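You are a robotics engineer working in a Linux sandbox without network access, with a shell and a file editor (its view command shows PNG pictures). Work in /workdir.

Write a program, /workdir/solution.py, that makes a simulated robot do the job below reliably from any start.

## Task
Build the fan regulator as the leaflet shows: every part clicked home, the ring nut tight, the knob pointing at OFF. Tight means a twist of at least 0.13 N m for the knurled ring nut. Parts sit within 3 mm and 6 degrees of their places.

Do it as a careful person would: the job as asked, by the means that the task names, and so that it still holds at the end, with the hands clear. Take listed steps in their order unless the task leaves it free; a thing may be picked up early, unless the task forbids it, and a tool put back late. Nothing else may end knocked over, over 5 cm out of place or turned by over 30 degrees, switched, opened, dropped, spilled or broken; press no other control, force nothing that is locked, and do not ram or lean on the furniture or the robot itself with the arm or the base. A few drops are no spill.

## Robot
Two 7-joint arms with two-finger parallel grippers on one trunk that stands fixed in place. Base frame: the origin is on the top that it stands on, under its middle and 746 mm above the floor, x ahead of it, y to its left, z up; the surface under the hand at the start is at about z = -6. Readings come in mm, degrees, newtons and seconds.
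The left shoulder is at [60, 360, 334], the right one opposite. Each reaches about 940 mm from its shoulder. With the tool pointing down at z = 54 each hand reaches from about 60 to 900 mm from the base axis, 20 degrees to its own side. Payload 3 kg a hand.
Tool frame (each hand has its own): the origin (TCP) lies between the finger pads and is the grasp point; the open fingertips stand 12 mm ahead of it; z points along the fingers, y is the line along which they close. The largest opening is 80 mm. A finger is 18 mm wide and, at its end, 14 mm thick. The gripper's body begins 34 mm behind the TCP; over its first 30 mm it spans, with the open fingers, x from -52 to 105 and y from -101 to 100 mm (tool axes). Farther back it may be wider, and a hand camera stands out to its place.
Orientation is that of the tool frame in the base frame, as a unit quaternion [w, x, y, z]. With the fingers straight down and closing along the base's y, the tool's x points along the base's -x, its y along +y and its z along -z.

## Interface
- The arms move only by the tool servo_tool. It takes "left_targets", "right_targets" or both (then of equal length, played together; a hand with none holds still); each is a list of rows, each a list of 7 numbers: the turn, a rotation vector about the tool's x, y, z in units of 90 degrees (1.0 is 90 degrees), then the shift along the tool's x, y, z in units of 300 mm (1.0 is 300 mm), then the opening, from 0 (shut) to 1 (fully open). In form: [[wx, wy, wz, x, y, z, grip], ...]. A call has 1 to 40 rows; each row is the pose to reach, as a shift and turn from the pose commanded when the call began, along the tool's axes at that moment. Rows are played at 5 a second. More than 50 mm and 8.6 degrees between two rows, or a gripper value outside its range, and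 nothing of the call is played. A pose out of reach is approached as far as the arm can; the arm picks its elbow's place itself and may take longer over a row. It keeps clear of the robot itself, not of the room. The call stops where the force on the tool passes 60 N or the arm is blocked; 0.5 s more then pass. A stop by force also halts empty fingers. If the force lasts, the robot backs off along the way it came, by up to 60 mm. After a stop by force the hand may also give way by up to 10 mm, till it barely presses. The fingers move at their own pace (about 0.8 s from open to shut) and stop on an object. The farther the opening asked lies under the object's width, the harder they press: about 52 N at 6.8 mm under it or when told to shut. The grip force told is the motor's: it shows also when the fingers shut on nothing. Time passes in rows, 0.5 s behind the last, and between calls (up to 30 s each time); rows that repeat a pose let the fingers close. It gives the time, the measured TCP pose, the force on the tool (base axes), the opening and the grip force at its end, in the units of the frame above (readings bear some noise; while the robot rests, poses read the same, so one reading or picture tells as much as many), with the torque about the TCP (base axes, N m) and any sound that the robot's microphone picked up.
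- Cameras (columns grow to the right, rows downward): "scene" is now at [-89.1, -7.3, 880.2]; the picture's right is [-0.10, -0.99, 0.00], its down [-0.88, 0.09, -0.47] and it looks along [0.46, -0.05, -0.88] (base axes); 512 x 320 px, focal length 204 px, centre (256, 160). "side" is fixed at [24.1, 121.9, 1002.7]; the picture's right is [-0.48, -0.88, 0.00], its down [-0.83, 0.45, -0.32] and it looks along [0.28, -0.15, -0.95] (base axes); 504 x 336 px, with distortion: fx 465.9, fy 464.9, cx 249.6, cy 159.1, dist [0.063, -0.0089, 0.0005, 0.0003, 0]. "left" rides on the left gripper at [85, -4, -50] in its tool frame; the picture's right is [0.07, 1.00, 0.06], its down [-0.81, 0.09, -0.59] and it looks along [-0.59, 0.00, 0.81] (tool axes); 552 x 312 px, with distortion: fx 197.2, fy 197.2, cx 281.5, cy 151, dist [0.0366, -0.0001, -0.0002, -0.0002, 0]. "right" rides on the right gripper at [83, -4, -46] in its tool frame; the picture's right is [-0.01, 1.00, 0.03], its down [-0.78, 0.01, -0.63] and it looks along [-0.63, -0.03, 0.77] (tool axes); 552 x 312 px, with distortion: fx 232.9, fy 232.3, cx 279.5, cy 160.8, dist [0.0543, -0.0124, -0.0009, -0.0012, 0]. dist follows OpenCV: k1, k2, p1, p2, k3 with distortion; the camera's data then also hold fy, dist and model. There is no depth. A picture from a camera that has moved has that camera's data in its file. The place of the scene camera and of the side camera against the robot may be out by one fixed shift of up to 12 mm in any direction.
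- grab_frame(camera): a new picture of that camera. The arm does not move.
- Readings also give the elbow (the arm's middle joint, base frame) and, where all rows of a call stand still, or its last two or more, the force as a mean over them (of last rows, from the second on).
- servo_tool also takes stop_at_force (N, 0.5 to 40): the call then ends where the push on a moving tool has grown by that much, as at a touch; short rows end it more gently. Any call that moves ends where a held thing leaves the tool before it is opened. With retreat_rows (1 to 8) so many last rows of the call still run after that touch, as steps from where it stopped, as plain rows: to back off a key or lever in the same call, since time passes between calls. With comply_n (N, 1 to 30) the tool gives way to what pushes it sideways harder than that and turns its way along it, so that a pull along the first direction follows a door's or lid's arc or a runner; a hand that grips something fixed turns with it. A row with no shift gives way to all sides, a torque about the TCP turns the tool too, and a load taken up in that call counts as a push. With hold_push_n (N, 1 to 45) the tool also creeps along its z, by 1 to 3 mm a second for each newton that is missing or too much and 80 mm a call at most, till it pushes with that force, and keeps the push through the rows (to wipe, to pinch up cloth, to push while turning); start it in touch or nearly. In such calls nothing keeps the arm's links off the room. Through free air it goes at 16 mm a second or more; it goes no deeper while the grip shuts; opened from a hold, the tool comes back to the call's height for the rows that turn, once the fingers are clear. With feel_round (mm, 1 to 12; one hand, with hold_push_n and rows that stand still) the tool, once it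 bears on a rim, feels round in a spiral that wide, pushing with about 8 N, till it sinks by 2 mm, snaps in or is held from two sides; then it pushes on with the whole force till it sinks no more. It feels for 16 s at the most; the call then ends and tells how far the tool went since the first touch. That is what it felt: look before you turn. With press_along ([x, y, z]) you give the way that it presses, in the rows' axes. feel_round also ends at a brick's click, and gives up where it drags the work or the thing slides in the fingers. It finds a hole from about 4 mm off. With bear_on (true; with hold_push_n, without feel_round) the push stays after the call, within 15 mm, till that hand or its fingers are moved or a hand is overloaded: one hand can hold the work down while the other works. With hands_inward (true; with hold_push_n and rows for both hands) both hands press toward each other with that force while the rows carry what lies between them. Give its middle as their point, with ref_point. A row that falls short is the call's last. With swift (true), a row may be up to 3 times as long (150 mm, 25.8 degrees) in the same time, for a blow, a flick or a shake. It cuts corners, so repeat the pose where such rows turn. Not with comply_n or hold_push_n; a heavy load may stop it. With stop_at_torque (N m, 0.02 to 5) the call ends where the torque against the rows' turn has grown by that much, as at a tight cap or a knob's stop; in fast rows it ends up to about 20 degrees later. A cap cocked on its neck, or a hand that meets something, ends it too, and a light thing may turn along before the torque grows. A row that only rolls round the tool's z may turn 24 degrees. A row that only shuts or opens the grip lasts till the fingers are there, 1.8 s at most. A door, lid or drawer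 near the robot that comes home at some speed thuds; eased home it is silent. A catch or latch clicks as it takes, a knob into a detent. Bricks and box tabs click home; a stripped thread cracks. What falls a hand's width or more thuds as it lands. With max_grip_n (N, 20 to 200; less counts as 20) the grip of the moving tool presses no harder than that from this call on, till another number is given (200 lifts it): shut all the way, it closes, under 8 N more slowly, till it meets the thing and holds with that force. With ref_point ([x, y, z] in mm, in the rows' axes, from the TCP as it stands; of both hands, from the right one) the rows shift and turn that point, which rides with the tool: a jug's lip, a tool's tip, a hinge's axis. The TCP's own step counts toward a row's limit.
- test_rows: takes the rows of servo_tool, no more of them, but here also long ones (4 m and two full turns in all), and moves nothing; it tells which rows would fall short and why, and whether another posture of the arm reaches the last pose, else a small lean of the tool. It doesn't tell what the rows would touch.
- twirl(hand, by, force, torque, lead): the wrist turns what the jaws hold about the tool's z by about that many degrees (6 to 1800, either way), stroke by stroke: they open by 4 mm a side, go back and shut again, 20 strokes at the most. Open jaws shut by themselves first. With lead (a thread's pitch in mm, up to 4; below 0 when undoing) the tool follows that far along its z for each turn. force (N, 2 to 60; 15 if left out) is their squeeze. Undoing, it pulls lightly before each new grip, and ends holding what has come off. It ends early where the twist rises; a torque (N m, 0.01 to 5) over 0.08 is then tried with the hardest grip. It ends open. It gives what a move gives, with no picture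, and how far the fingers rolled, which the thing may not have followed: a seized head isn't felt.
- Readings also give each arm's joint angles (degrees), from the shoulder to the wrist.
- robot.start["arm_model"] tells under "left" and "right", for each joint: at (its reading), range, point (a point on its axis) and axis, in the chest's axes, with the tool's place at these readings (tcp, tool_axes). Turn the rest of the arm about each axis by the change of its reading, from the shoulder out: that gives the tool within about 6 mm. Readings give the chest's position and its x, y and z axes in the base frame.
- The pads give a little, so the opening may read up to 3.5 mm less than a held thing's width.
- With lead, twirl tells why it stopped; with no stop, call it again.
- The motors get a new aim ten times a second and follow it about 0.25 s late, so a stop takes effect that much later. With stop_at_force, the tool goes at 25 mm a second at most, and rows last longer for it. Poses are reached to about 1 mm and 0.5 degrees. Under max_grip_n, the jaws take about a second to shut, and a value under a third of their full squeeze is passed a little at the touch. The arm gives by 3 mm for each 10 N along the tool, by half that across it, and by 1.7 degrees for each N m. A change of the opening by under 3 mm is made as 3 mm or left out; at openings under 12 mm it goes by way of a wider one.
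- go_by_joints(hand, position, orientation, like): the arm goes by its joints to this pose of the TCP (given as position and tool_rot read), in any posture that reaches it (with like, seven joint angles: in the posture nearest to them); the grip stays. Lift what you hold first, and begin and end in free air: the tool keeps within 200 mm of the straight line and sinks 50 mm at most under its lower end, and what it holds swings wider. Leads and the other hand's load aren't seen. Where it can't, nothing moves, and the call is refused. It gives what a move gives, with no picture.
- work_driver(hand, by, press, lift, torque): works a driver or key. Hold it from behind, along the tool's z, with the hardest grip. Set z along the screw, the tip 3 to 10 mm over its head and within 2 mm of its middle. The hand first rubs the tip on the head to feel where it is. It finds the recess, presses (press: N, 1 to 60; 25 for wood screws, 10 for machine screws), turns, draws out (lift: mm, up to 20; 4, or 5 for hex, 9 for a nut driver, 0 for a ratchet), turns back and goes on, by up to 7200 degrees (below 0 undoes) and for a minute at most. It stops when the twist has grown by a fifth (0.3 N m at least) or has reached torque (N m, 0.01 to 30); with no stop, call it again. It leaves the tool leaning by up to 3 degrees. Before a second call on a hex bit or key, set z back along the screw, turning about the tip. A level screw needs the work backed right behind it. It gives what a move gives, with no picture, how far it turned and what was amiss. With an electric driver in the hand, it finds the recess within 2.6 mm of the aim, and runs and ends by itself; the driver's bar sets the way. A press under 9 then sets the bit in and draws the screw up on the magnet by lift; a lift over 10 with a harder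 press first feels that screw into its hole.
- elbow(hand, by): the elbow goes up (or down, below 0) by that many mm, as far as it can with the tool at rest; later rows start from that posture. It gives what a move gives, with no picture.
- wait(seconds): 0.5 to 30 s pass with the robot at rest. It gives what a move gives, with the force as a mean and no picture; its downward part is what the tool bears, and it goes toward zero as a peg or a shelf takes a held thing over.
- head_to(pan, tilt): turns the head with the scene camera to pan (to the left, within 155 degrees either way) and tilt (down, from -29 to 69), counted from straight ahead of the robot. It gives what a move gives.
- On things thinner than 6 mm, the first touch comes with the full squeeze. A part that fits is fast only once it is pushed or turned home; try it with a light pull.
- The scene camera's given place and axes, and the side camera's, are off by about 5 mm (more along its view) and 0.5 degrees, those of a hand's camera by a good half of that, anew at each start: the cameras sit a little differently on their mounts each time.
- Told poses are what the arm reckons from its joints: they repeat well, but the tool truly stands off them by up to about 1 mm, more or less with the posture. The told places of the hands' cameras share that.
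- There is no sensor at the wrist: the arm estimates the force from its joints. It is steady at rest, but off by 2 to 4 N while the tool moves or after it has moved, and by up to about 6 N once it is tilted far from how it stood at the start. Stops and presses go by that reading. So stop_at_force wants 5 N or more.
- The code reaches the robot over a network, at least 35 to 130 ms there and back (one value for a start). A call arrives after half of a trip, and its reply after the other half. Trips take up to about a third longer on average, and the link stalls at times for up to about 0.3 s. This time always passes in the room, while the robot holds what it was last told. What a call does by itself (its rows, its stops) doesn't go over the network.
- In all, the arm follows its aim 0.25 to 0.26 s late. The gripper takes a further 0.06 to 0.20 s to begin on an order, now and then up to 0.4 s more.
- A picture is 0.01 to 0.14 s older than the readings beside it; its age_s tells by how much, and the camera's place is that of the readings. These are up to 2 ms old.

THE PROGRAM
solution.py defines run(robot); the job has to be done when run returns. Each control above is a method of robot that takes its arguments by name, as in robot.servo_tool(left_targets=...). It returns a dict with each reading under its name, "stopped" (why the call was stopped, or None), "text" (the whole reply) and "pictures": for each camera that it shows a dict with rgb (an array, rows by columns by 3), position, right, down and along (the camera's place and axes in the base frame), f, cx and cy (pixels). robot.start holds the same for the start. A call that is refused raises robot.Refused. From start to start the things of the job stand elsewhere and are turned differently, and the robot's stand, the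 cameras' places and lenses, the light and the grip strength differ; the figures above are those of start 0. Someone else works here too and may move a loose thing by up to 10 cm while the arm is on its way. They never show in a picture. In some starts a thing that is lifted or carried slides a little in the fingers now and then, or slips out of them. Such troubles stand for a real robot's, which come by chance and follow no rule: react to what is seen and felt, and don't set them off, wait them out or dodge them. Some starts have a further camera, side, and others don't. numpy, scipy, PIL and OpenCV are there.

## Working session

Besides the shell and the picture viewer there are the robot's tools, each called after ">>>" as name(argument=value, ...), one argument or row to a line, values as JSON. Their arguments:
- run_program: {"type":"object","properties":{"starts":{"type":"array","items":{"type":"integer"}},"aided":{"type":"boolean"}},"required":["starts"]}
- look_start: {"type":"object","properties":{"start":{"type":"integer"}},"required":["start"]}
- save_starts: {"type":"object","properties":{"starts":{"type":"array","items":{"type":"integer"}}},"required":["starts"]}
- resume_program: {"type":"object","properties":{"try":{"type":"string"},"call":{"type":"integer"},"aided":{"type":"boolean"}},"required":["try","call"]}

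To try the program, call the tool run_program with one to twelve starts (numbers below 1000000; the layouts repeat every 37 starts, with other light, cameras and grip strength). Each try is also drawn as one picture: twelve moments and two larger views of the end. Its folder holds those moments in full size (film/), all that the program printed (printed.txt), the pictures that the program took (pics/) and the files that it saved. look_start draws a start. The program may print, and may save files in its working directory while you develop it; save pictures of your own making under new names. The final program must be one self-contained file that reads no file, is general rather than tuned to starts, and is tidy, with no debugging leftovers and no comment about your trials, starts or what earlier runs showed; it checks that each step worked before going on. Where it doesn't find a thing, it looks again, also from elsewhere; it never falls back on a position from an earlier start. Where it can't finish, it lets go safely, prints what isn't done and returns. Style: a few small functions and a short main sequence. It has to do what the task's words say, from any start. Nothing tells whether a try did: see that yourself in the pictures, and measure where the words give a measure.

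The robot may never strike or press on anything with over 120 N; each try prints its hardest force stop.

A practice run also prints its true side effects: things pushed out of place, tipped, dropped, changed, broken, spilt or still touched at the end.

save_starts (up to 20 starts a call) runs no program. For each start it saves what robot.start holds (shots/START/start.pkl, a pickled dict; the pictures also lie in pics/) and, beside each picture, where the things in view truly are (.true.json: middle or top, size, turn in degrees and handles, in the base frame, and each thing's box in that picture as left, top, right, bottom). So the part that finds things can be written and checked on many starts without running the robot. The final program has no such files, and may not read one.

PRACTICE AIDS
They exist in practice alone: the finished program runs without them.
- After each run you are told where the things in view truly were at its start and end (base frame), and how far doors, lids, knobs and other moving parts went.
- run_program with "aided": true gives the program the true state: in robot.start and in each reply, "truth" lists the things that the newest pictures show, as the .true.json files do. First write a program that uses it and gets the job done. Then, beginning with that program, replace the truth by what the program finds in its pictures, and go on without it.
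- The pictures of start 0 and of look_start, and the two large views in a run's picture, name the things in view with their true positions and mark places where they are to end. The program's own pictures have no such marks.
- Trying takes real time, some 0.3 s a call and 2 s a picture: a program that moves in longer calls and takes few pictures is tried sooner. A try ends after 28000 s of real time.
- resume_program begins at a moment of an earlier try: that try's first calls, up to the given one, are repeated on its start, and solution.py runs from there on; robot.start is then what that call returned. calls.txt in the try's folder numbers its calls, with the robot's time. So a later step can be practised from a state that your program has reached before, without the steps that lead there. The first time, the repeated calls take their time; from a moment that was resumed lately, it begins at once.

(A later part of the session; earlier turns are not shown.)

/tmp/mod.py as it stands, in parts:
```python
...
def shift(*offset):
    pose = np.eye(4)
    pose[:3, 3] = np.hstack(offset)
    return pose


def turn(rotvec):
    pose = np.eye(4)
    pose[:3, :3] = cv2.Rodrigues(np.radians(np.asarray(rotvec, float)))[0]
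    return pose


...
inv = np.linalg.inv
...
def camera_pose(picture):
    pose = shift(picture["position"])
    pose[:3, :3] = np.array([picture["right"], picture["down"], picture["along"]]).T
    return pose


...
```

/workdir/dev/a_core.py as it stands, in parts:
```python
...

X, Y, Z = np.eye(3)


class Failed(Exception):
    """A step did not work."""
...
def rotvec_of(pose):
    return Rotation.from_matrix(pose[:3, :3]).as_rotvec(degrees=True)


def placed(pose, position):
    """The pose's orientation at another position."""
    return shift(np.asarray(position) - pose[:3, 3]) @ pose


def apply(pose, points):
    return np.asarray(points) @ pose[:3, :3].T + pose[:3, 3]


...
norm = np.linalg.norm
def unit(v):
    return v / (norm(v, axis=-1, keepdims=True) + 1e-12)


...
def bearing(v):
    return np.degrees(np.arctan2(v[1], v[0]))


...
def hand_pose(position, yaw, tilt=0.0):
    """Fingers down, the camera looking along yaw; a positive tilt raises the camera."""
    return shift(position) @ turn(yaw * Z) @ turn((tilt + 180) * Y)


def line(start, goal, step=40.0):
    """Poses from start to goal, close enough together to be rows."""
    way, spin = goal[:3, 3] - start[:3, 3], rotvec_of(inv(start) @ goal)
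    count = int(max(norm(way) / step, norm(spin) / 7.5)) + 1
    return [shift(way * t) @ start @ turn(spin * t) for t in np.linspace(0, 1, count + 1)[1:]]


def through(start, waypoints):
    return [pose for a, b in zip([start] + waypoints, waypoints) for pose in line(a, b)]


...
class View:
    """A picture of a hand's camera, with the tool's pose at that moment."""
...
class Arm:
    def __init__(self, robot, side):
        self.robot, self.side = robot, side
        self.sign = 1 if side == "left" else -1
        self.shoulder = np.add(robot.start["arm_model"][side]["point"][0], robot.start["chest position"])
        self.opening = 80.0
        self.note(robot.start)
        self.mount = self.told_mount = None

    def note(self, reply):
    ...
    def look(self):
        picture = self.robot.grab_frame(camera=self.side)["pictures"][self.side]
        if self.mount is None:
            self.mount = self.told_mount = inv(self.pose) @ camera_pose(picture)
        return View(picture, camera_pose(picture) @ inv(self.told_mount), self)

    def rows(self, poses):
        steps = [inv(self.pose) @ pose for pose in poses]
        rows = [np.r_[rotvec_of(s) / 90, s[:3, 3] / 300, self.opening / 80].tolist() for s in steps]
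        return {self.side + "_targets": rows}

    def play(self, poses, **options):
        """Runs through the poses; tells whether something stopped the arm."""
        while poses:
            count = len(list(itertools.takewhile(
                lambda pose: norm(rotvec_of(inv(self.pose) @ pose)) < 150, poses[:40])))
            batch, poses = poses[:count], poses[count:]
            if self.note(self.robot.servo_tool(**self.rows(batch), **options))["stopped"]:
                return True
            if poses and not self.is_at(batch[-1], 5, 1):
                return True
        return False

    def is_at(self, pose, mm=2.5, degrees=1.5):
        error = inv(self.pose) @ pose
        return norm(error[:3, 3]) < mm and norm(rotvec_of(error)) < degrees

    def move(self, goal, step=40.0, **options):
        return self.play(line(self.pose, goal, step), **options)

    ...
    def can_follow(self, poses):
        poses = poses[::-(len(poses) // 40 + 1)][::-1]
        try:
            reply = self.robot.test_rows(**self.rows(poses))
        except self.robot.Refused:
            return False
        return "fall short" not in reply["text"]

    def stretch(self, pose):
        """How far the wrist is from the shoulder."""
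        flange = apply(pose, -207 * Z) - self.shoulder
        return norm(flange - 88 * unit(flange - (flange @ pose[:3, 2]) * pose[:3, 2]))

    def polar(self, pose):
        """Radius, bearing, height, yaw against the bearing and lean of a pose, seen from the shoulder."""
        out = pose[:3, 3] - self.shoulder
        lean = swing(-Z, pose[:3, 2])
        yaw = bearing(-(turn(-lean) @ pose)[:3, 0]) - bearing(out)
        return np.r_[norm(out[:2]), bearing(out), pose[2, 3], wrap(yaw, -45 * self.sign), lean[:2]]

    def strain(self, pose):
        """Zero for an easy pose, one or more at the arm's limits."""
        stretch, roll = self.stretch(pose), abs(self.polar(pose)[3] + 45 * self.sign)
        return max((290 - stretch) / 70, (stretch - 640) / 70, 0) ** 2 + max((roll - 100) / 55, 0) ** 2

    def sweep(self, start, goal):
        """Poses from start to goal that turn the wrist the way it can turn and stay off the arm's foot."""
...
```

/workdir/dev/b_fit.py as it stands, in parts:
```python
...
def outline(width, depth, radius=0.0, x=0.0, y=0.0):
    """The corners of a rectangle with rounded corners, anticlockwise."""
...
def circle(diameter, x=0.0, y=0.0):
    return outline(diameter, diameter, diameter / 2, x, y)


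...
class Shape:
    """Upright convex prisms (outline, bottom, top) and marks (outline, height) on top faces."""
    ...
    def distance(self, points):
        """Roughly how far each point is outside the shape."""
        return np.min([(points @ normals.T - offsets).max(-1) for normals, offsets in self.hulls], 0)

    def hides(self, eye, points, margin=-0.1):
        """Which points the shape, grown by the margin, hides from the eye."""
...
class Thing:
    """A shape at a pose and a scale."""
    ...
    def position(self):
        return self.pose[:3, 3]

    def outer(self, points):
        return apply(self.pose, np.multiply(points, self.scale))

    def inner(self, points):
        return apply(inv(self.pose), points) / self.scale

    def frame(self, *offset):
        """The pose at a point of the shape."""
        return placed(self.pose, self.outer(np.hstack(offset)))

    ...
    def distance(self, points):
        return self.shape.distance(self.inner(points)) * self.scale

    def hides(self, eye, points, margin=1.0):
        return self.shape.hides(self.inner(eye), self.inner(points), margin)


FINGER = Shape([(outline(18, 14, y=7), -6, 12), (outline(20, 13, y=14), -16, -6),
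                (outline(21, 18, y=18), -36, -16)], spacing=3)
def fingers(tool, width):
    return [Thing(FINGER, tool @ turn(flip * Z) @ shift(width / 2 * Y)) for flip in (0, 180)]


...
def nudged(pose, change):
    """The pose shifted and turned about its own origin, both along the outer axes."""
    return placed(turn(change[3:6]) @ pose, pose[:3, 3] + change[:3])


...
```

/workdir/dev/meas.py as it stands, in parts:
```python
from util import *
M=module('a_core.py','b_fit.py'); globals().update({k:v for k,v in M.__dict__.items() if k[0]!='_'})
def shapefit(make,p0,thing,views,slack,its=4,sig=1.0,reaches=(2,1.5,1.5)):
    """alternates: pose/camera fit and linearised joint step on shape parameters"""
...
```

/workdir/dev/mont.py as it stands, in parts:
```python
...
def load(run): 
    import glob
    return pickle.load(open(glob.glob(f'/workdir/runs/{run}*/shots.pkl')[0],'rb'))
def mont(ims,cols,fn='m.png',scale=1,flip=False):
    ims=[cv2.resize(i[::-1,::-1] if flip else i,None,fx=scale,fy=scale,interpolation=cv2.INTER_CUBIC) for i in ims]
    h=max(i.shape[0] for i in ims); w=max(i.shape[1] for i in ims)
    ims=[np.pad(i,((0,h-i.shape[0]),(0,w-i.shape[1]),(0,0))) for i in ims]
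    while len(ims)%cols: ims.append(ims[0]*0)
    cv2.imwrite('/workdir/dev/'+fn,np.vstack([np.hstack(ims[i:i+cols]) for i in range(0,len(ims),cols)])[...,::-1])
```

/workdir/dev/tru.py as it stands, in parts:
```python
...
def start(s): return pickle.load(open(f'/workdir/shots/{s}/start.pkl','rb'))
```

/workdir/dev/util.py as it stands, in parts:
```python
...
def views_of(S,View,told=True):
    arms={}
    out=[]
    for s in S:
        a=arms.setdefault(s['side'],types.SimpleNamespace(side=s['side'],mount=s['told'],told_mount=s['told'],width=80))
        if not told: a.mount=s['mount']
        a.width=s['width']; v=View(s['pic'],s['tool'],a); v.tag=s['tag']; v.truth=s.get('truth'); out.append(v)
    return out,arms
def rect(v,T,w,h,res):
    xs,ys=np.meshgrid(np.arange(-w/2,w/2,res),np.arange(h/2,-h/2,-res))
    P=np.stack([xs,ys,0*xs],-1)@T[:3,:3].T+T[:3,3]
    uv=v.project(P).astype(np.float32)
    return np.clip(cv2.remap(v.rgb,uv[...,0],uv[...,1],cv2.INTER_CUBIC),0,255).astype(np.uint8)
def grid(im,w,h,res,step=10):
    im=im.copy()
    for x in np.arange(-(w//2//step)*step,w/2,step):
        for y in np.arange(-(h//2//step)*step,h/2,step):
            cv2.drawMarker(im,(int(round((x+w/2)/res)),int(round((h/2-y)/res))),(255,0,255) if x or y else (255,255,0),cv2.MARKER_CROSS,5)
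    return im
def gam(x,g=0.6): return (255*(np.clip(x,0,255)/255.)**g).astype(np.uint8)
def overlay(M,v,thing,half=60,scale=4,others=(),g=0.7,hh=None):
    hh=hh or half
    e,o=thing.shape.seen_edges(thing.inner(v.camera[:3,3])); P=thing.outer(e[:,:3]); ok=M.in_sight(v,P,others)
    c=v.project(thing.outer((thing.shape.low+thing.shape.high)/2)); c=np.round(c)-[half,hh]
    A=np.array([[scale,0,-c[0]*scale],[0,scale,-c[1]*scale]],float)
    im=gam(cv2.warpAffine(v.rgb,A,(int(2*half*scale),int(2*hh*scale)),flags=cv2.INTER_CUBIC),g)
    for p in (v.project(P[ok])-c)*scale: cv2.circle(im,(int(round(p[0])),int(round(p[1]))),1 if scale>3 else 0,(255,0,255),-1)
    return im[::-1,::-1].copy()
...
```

View /workdir/dev/m.png

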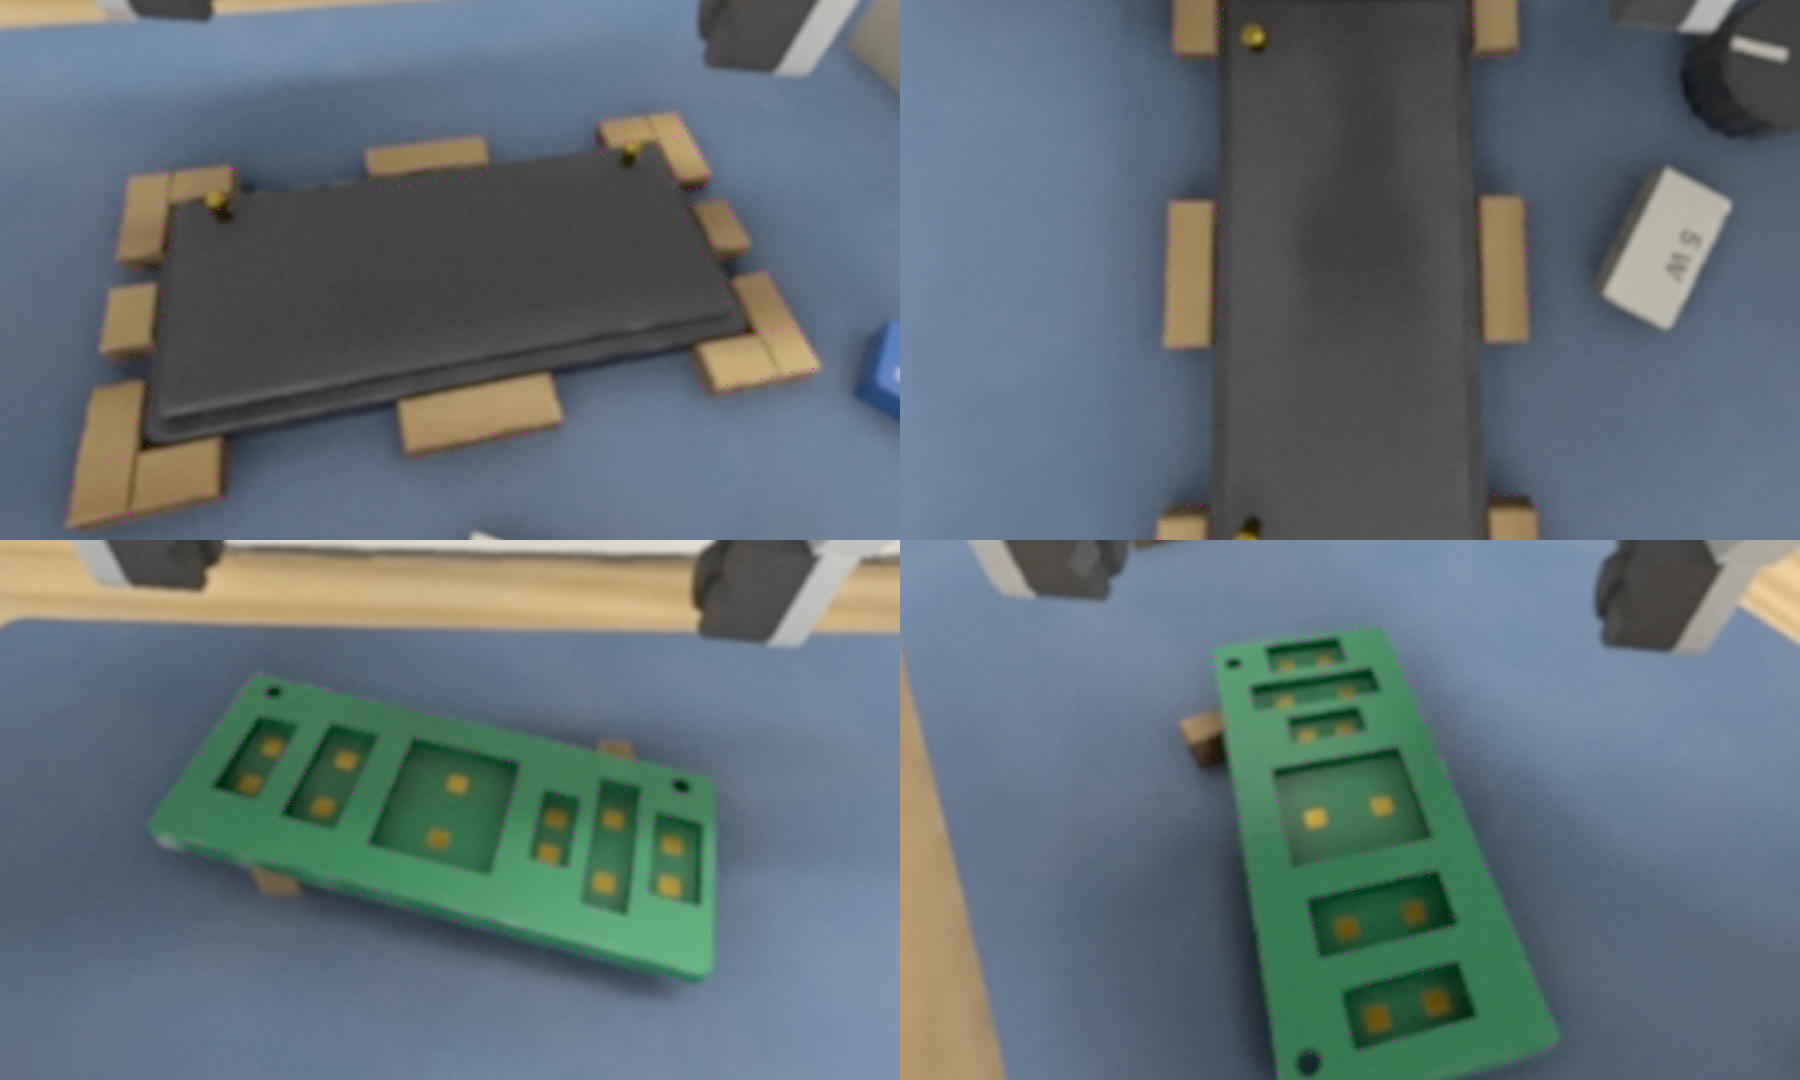

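```bash
cd /workdir/dev; cat > t2.py <<'EOF'
from meas import *
S=load('005'); S3=load('003')
told={s['side']:s['told'] for s in S}
S3=[dict(side=s['cam'],told=told[s['cam']],width=80,pic=s,tool=camera_pose(s)@inv(told[s['cam']]),tag=s['tag']) for s in S3]
V,arms=views_of(S+S3,View); W=V[len(S):]
arms['left'].mount=nudged(arms['left'].mount,np.array([-1.99,-1.41,0.49,0.19,-0.1,0.05]))
def cover(L=128,W=58,r=4,h=31,hd=10,v0=36,dv=5.5,vl=36,vw=1.6):
    return Shape([(outline(L,W,r),0,h)],[(circle(hd),h)]+[(outline(vw,vl,x=s*(v0+dv*i)),h) for i in range(4) for s in (1,-1)],2)
th=shapefit(cover,dict(L=128.01,W=58,r=4,h=31,hd=10,v0=36,dv=6,vl=34,vw=1.6),Thing(None,shift(380,-181,5)@turn(16*Z),0.922),V[30:34]+W[22:26],[3,3,3,0,0,2,0,3,3,3,.4,.4,.4],6)
ims=[grid(rect(V[i],th.frame(0,0,31)@np.diag([.922]*3+[1]),140,70,.16),140,70,.16) for i in (31,33)]
def dial(W=54,r=4,h=4,hd=10,px=-21,py=-21,pd=5):
    return Shape([(outline(W,W,r),0,h)],[(circle(hd),h),(circle(pd,px,py),h)],2)
th=shapefit(dial,dict(W=54,r=4,h=4,hd=10,px=-21,py=-21,pd=5),Thing(None,shift(422,-267,16)@turn(-12*Z),0.922),V[35:37]+[W[22],W[24],W[25]],[3,3,3,0,0,2])
ims+=[grid(gam(rect(v,th.frame(0,0,4)@np.diag([.922]*3+[1]),140,70,.16)),140,70,.16) for v in (V[35],V[36])]
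mont(ims,2)
def sw(h=18,b=36,bd=9.5,sd=6,top=51): return Shape([(outline(26,30),0,h),(circle(bd),h,b),(circle(sd),b,top)])
T=shift(226,281,17)@turn(-117*Z)@turn(90*Y)@shift(0,0,-23.5)
th=shapefit(sw,dict(h=18.1,b=36.2,bd=9.5,sd=6,top=51),Thing(None,T,0.922),W[16:22]+V[1:3],[3,3,3,0,0,2])
ims=[overlay(M,W[i],th,50,5) for i in (16,19,20)]
def kn(d=29,h=17.5): return Shape([(circle(d),0,h)])
th=shapefit(kn,dict(d=29,h=17.5),Thing(None,shift(268,-56,5)@turn(-100*Z),0.922),V[25:29]+V[13:15],[3,3,3,0,0,0])
ims+=[overlay(M,V[i],th,50,5) for i in (26,27)]+[grid(gam(rect(V[14],th.frame(0,0,17.5)@np.diag([.922]*3+[1]),50,50,.1)),50,50,.1,5)]
mont(ims,3,'m2.png')
EOF
time python3 t2.py
```

```text
q 0.36 mad 0.516 {'L': 130.91, 'W': 59.84, 'r': 6.65, 'h': 29.85, 'hd': 9.22, 'v0': 36.72, 'dv': 5.62, 'vl': 34.02, 'vw': 1.72} [ 379.5  -180.44    3.37] [ 0.    0.   15.23] scale 0.9220 cam [-0.5  -2.44  4.26] [-1.61  0.12 -0.03]
q 0.19 mad 0.690 {'W': 53.59, 'r': 4.49, 'h': 5.33, 'hd': 9.94, 'px': -20.53, 'py': -21.46, 'pd': 4.52} [ 421.68 -266.44   12.83] [  0.     0.   -12.98] scale 0.9220 cam [-0.5  -2.44  4.26] [-1.61  0.12 -0.03]
q 0.61 mad 0.442 {'h': 17.65, 'b': 36.6, 'bd': 8.57, 'sd': 5.6, 'top': 50.69} [236.01 302.45  16.58] [ 87.53  55.35 -87.53] scale 0.9220 cam [-1.99 -1.41  0.49] [ 0.19 -0.1   0.05]
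q 0.54 mad 0.405 {'d': 29.37, 'h': 16.62} [268.22 -56.05   4.9 ] [  -0.   -0. -100.] scale 0.9220 cam [-1.99 -1.41  0.49] [ 0.19 -0.1   0.05]
real	0m4.077s
user	0m4.565s
sys	0m0.346s
```

View /workdir/dev/m.png

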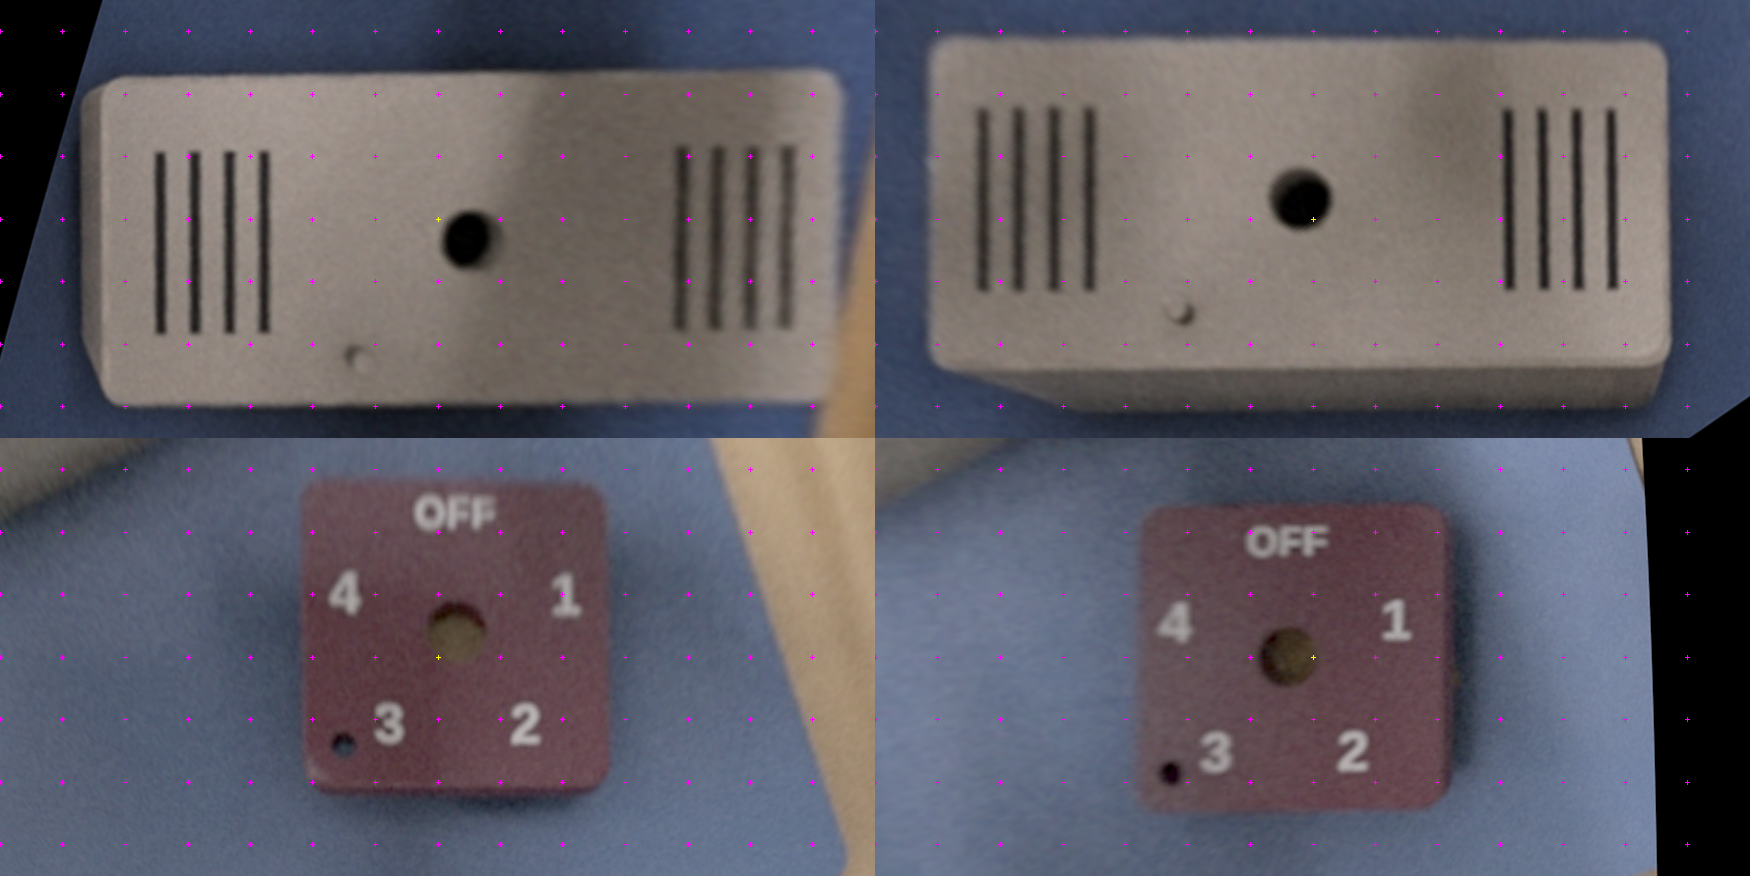

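View /workdir/dev/m2.png

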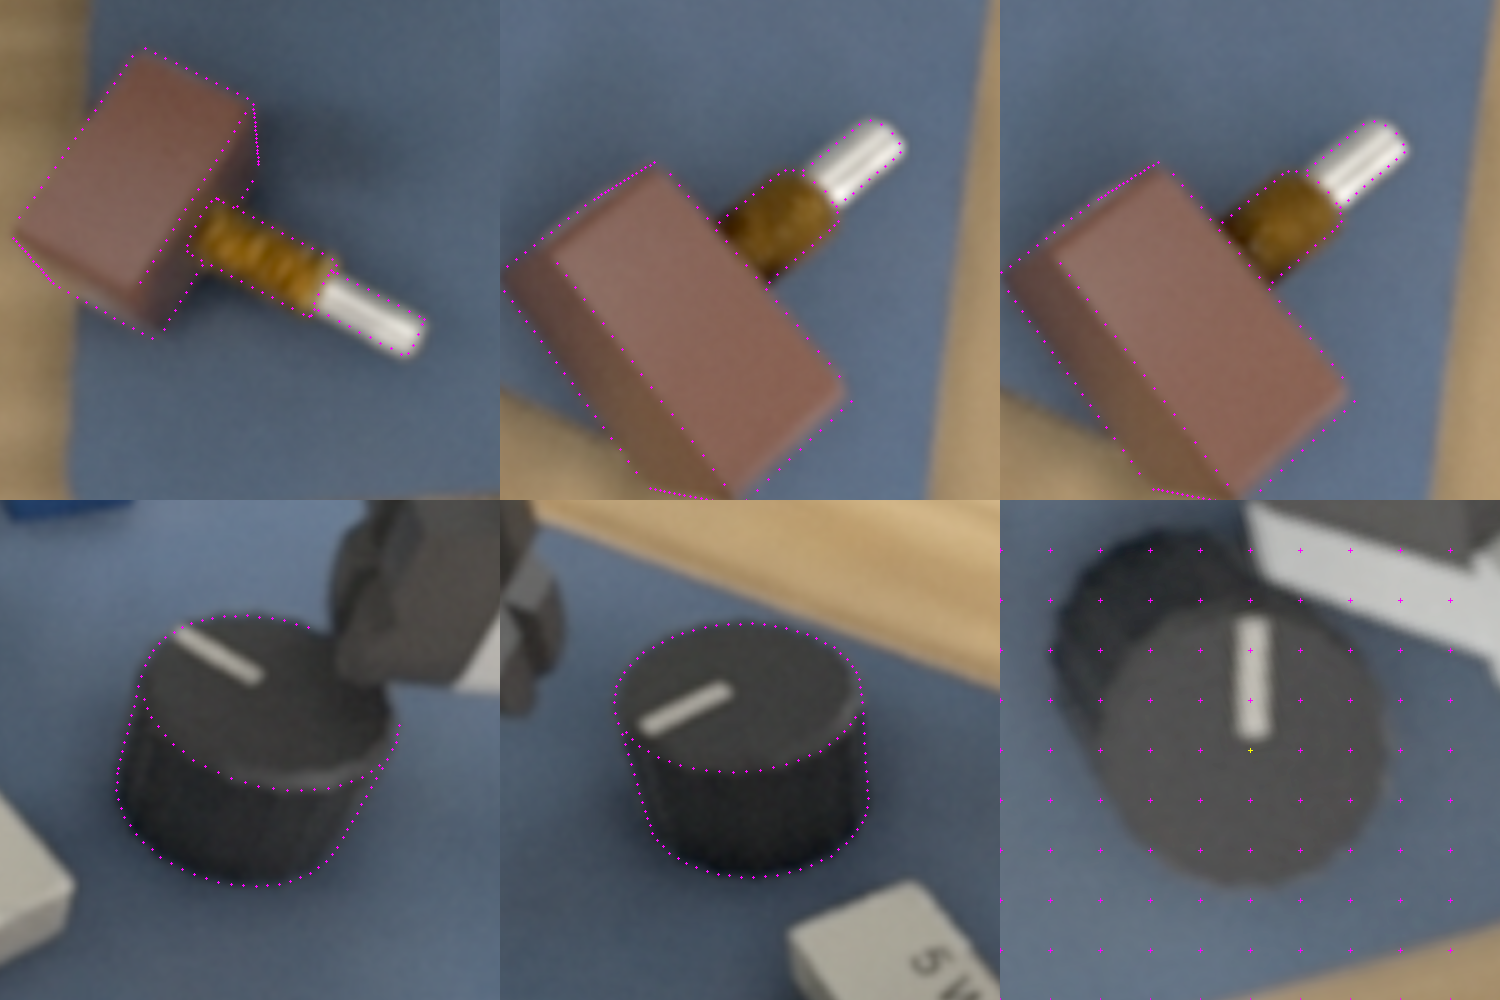

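```bash
cd /workdir/dev; python3 - <<'EOF'
s=open('a_core.py').read()
old=s[s.index("    def rows(self, poses):"):s.index("    def is_at(self")]
new='''    def rows(self, poses):
        rows, spin = [], np.zeros(3)
        for step in inv(self.pose) @ np.array(poses):
            short = rotvec_of(step)
            spin = min(short, short - 360 * unit(short), key=lambda option: norm(option - spin))
            rows.append(np.r_[spin / 90, step[:3, 3] / 300, self.opening / 80].tolist())
        return {self.side + "_targets": rows}

    def play(self, poses, **options):
        """Runs through the poses; tells whether something stopped the arm."""
        for first in range(0, len(poses), 38):
            batch = line(self.pose, poses[first]) + poses[first + 1:first + 38]
            if len(batch) > 40 or self.note(self.robot.servo_tool(**self.rows(batch), **options))["stopped"]:
                return True
        return False

'''
s=s.replace(old,new)
s=s.replace('''        return "fall short" not in reply["text"]''','''        if "fall short" in reply["text"]: log("   short", self.side, poses[-1][:3, 3], self.polar(poses[-1])[3:], reply["text"][-150:])  # DEBUG
        return "fall short" not in reply["text"]''')
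s=s.replace('''X, Y, Z = np.eye(3)
''','''X, Y, Z = np.eye(3)
log = print  # DEBUG
''')
open('a_core.py','w').write(s)
EOF
cat > c_kit.py <<'EOF'

# ---------------------------------------------------------------- the kit
# Sizes are nominal; the kit's true scale is measured. The nest's frame has its origin on the
# mat under the base's middle, x along the base to the robot's right and y toward the leaflet.

class Part:
    """A part's shape and colour, and its seat in the nest's frame."""

    def __init__(self, name, colour, shape, seat):
        self.name, self.colour, self.shape, self.seat = name, colour, shape, np.array(seat, float)
        self.round = len(shape.corners[0]) == 48
        self.size = np.ptp(shape.corners[0], axis=0)
        self.middle = self.size[2] / 2 * Z


def block(width, depth, height):
    return Shape([(outline(width, depth), 0, height)], spacing=1.2)


POCKETS = [(-45, 10, 22), (-27, 12, 27), (0, 26, 30), (24, 8, 18), (36.5, 9, 32), (50, 10, 20)]
BOARD = Part("circuit board", "green", Shape(
    [(outline(116, 48, 2), 0, 6)],
    [(outline(w + 0.3, d + 0.3, x=x), 6) for x, w, d in POCKETS] + [(circle(4, x, 19), 6) for x in (-50, 50)],
    spacing=2), (0, 0, 10))
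SWITCH = Part("rotary switch", "brown", Shape(
    [(outline(26, 30), 0, 18), (circle(9), 18, 37), (circle(6), 37, 51)]), (0, 0, 12))
LARGE = Part("large capacitor", "yellow", block(12, 27, 19), (-27, 0, 12))
MEDIUM = Part("medium capacitor", "blue", block(10, 22, 17), (-45, 0, 12))
SMALL = Part("small capacitor", "red", block(8, 18, 15), (24, 0, 12))
RESISTOR = Part("ceramic resistor", "white", block(9, 32, 16), (36.5, 0, 12))
TERMINAL = Part("terminal block", "green", block(10, 20, 15), (50, 0, 12))
COVER = Part("cover", "cream", Shape(
    [(outline(128, 58, 4), 0, 31)],
    [(circle(10), 31)] + [(outline(1.8, 31, x=side * x), 31) for x in (36, 42, 48, 54) for side in (1, -1)],
    spacing=2.5), (0, 0, 6))
DIAL = Part("dial plate", "maroon", Shape(
    [(outline(54, 54, 5), 0, 4)], [(circle(10), 4), (circle(4, -20, -20), 4)]), (0, 0, 37))
NUT = Part("ring nut", "brass", Shape([(circle(23), 0, 7)], [(circle(9.5), 7)], spacing=1.2), (0, 0, 41))
KNOB = Part("knob", "black", Shape([(circle(29.3), 0, 17)], [(outline(3, 12, y=7.3), 17.5)]), (0, 0, 50))
PARTS = [BOARD, SWITCH, SMALL, MEDIUM, LARGE, TERMINAL, RESISTOR, COVER, DIAL, NUT, KNOB]

SIDES = list(itertools.product((1, -1), (1, -1)))
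NEST = Shape([(outline(32, 9.6, y=35.1 * v), 0, 6) for v in (1, -1)]
             + [(outline(9.6, 14.6, x=70.2 * u), 0, 6) for u in (1, -1)]
             + [(outline(9.6, 24.5, x=70.2 * u, y=27.65 * v), 0, 6) for u, v in SIDES]
             + [(outline(24.6, 9.6, x=62.7 * u, y=35.1 * v), 0, 6) for u, v in SIDES], spacing=2.5)
BASE = Shape([(outline(128, 58, 4), 0, 6), (outline(123, 53, 2), 6, 10)]
             + [(circle(3.6, x, 19), 10, 20) for x in (-50, 50)], spacing=2.5)
MAT = Shape([(outline(700, 250, y=-10), -12, 0)], spacing=8)
RESTS = Shape([(outline(8, 56, x=-215 + x, y=40), 0, 12) for x in (-30, 30)]
              + [(outline(30, 30, x=285, y=52), 0, 12)], spacing=4)
TABLE = Shape([(outline(4000, 4000), -500, -12)], spacing=500)
LEAFLET = Shape([(outline(420, 297, y=148.5), -3, 0)], spacing=8)
LEAFLET_ROOM = Shape([(outline(440, 330, y=148.5), -160, 8)], spacing=500)
LEAFLET_LEAN = 62.0

EOF
cat > d_move.py <<'EOF'

# ---------------------------------------------------------------- moving about

def box_points(low, high, spacing):
    """Points over the surface of a box."""
    axes = [np.linspace(a, b, int(np.ceil((b - a) / spacing)) + 1) for a, b in zip(low, high)]
    points = np.stack(np.meshgrid(*axes), -1).reshape(-1, 3)
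    return points[np.any((points == low) | (points == high), 1)]


FINGER_POINTS = np.vstack([box_points(c.min(0), c.max(0), 3.6) for c in FINGER.corners])
BODY_POINTS = np.vstack([box_points([-24, -103, -60], [24, 103, -32], 12),
                         box_points([-34, -103, -100], [34, 103, -70], 30),
                         box_points([-54, -20, -80], [-24, 20, -43], 12),
                         box_points([-55, -55, -280], [70, 70, -105], 45)])
CAMERA_POINTS = box_points([-24, -16, -28], [24, 16, 1], 10)


def hand_points(arm, tool, opening):
    return np.vstack([finger.outer(FINGER_POINTS) for finger in fingers(tool, opening)]
                     + [apply(tool, BODY_POINTS), apply(tool @ arm.mount, CAMERA_POINTS)])


def clearance(points, obstacles, enough=20.0):
    """The least distance from the points to the obstacles, up to what is enough."""
    for thing in obstacles:
        local = thing.inner(points)
        near = np.all((local > thing.shape.low - 2 * enough) & (local < thing.shape.high + 2 * enough), 1)
        if near.any():
            enough = min(enough, thing.shape.distance(local[near]).min() * thing.scale)
        if enough <= 0:
            break
    return enough


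def raised(pose, height):
    return shift(max(height - pose[2, 3], 0) * Z) @ pose


def routes(arm, goal, obstacles):
    """Clear ways to the goal: up, across and down, the shortest first."""
    hub = hand_pose([370, 200 * arm.sign, 0], -35 * arm.sign)
    for lift, stops in [(0, []), (40, []), (90, []), (90, [hub]), (200, []), (200, [hub]), (330, [hub])]:
        height = min(arm.position[2], goal[2, 3], 150) + lift
        corners = [raised(pose, height) for pose in [arm.pose, *stops, goal]]
        across = [pose for a, b in zip(corners, corners[1:]) for pose in arm.sweep(a, b)]
        if all(clearance(swept_points(arm, pose), obstacles) > 9 for pose in across[:-1]):
            yield through(arm.pose, [corners[0], *across, goal])


def swept_points(arm, tool):
    points = hand_points(arm, tool, max(arm.width, arm.opening))
    return np.vstack([points, apply(tool, arm.load.outer(arm.load.shape.edges[::3, :3]))]) if arm.load else points


def travel(arm, goal, obstacles, onward=()):
    """Takes the hand to the goal if it can get there and on through the onward poses."""
    for path in itertools.islice(routes(arm, goal, obstacles), 3):
        if arm.can_follow(path + through(goal, list(onward))):
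            arm.play(path + [goal])
            if not arm.is_at(goal): log("   travel missed", arm.side, goal[:3, 3], arm.position, arm.joints, arm.reply["stopped"])  # DEBUG
            return arm.is_at(goal)
    return False


def unwind(arm):
    """Brings the arm back to its ordinary posture, high above everything."""
    arm.move(raised(arm.pose, 380))
    log("   UNWIND", arm.side, arm.position, arm.joints)  # DEBUG
    try:
        arm.note(arm.robot.go_by_joints(hand=arm.side, position=[400, 360 * arm.sign, 430],
                                        orientation=[0, 0, 1, 0], like=[0, -40, 0, 141, 0, 79, 0]))
    except arm.robot.Refused as refusal:
        raise Failed(f"the {arm.side} arm is stuck") from refusal


def park(arm, obstacles):
    home = hand_pose([400, 360 * arm.sign, 430], 0)
    if not arm.is_at(home) and not travel(arm, home, obstacles) or abs(arm.joints[2]) > 50:
        unwind(arm)


def viewpoint(arm, target, yaw, distance, obstacles):
    """An easy, clear pose from which the hand's camera sees the target, looking along about that yaw."""
    inward = unit(np.cross(target - arm.shoulder, Z))
    options = []
    for lean, tilt, extra in itertools.product((0, -15, -30, -45, 15, 30), (0, 20), (0, 25, 60)):
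        pose = shift(target) @ turn(lean * inward) @ hand_pose([0, 0, 0], yaw, tilt)
        sight = turn(-(34 + tilt / 3) * Y)[:3, 2]
        pose = pose @ shift(-arm.mount[:3, 3] - (distance + extra) * sight)
        options.append((arm.strain(pose) + abs(lean) / 100 + tilt / 100 + extra / 100, pose))
    for _, pose in sorted(options, key=lambda option: option[0]):
        eye = (pose @ arm.mount)[:3, 3]
        if (arm.strain(pose) < 1 and clearance(swept_points(arm, pose), obstacles) > 10
                and not any(thing.hides(eye, np.array([target + 0.15 * (eye - target)]))[0] for thing in obstacles)):
            return pose
    return None


def look_around(arm, target, distance, obstacles, angles=(-80, 0, 80)):
    """Pictures of the target from several sides."""
    middle = -25 * arm.sign
    if arm.polar(arm.pose)[3] > middle:
        angles = angles[::-1]
    views = []
    for angle in angles:
        pose = viewpoint(arm, target, bearing(target - arm.shoulder) + middle + angle, distance, obstacles)
        if pose is not None and travel(arm, pose, obstacles):
            views.append(arm.look())
    return views

EOF
sed -i 's/        self.opening = 80.0$/        self.opening, self.load = 80.0, None/; s/        self.mount = self.told_mount = None/        self.mount = self.told_mount = inv(self.pose) @ camera_pose(robot.start["pictures"][side])/' a_core.py
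python3 - <<'EOF'
s=open('/workdir/dev/a_core.py').read()
s=s.replace('''        if self.mount is None:
            self.mount = self.told_mount = inv(self.pose) @ camera_pose(picture)
''','')
open('/workdir/dev/a_core.py','w').write(s)
EOF
cat > dbg.py <<'EOF'

import pickle,time,traceback
np.set_printoptions(suppress=True,linewidth=200,precision=2)
LOG=[]; TAG=['']
def _look(arm):
    r=arm.robot.grab_frame(camera=arm.side); p=dict(r['pictures'][arm.side])
    v=View(p,camera_pose(p)@inv(arm.told_mount),arm); v.index=len(LOG); v.truth=r.get('truth')
    LOG.append(dict(tag=TAG[0],side=arm.side,pic=p,tool=v.tool,width=arm.width,told=arm.told_mount,mount=arm.mount,truth=r.get('truth'),q=arm.joints,t=arm.reply['t']))
    return v
Arm.look=_look
def dump(): pickle.dump(LOG,open('shots.pkl','wb'))
TNAME={'cover':'regulator cover','ring nut':'knurled ring nut','knob':'regulator knob'}
def tru(part,truth):
    for t in truth or []:
        if t['name']==TNAME.get(part.name,part.name): return t
EOF
cat > e4.py <<'EOF'
def run(robot):
    try: run2(robot)
    finally: dump()
def run2(robot):
    t0=time.time()
    arms=[Arm(robot,'left'),Arm(robot,'right')]
    T={t['name']:t for t in robot.start['truth']}
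    for a in arms: a.move(raised(a.pose,350)); park(a,[])
    TAG[0]='survey'
    for a in arms:
        for x,y in ((390,370),(240,370),(240,120),(390,120)):
            g=hand_pose([0,0,0],0,33); g=placed(g,np.array([x,y*a.sign+40,290])-apply(g,[85,0,-50]))
            travel(a,g,[]); v=a.look(); T.update({t['name']:t for t in v.truth})
        park(a,[])
    b=T['regulator base']; s=T['regulator kit board']['size'][0]/701
    N=shift(*b['centre'][:2],b['foot_top_z'][0])@turn(b['yaw']*Z)
    l=T['fan regulator leaflet']
    obs=[Thing(x,N,s) for x in (TABLE,MAT,NEST,BASE,RESTS)]+[Thing(LEAFLET_ROOM,shift(*l['centre'][:2],l['foot_top_z'][0])@turn(l['yaw']*Z)@shift(0,-96,0)@turn(LEAFLET_LEAN*X))]
    th={}
    for p in PARTS:
        t=tru(p,T.values()); z0,z1=t['foot_top_z']; sz=t['size'] if t['tilt']<10 else [t['size'][2],t['size'][1]]
        th[p]=Thing(Shape([(outline(sz[0],sz[1]),z0,z1)],spacing=20),shift(*t['centre'][:2],0)@turn(t['yaw']*Z))
    obs+=th.values()
    todo=list(PARTS)
    for a in arms:
        TAG[0]='nest'
        n=len(look_around(a,N[:3,3]+8*Z,135,obs,(-120,-60,0,60,120)))
        for yaw,tilt,at in ((60,35,(0,0,75)),(-90,35,(0,0,75)),(0,0,(-40,0,170))):
            if travel(a,hand_pose(N[:3,3],bearing(N[:3,3]-a.shoulder)+a.sign*yaw,tilt)@shift(-np.array(at)),obs): a.look(); n+=1
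        print(a.side,'nest',n,a.joints)
        for p in PARTS:
            c=np.array(tru(p,T.values())['centre'])
            best=min(arms,key=lambda a:abs(a.stretch(hand_pose(c,0))-450))
            if best is a:
                TAG[0]=p.name
                vs=look_around(a,c,110 if p.size[0]<40 else 135,obs); print(a.side,p.name,len(vs),a.joints,a.reply['t'])
        park(a,obs)
    print(time.time()-t0,time.process_time())
EOF
cat a_core.py b_fit.py c_kit.py d_move.py dbg.py e4.py > ../solution.py; df -h /workdir
```

```text
Filesystem      Size  Used Avail Use% Mounted on
/dev/vda        252G  1.6G   80G   2% /
```

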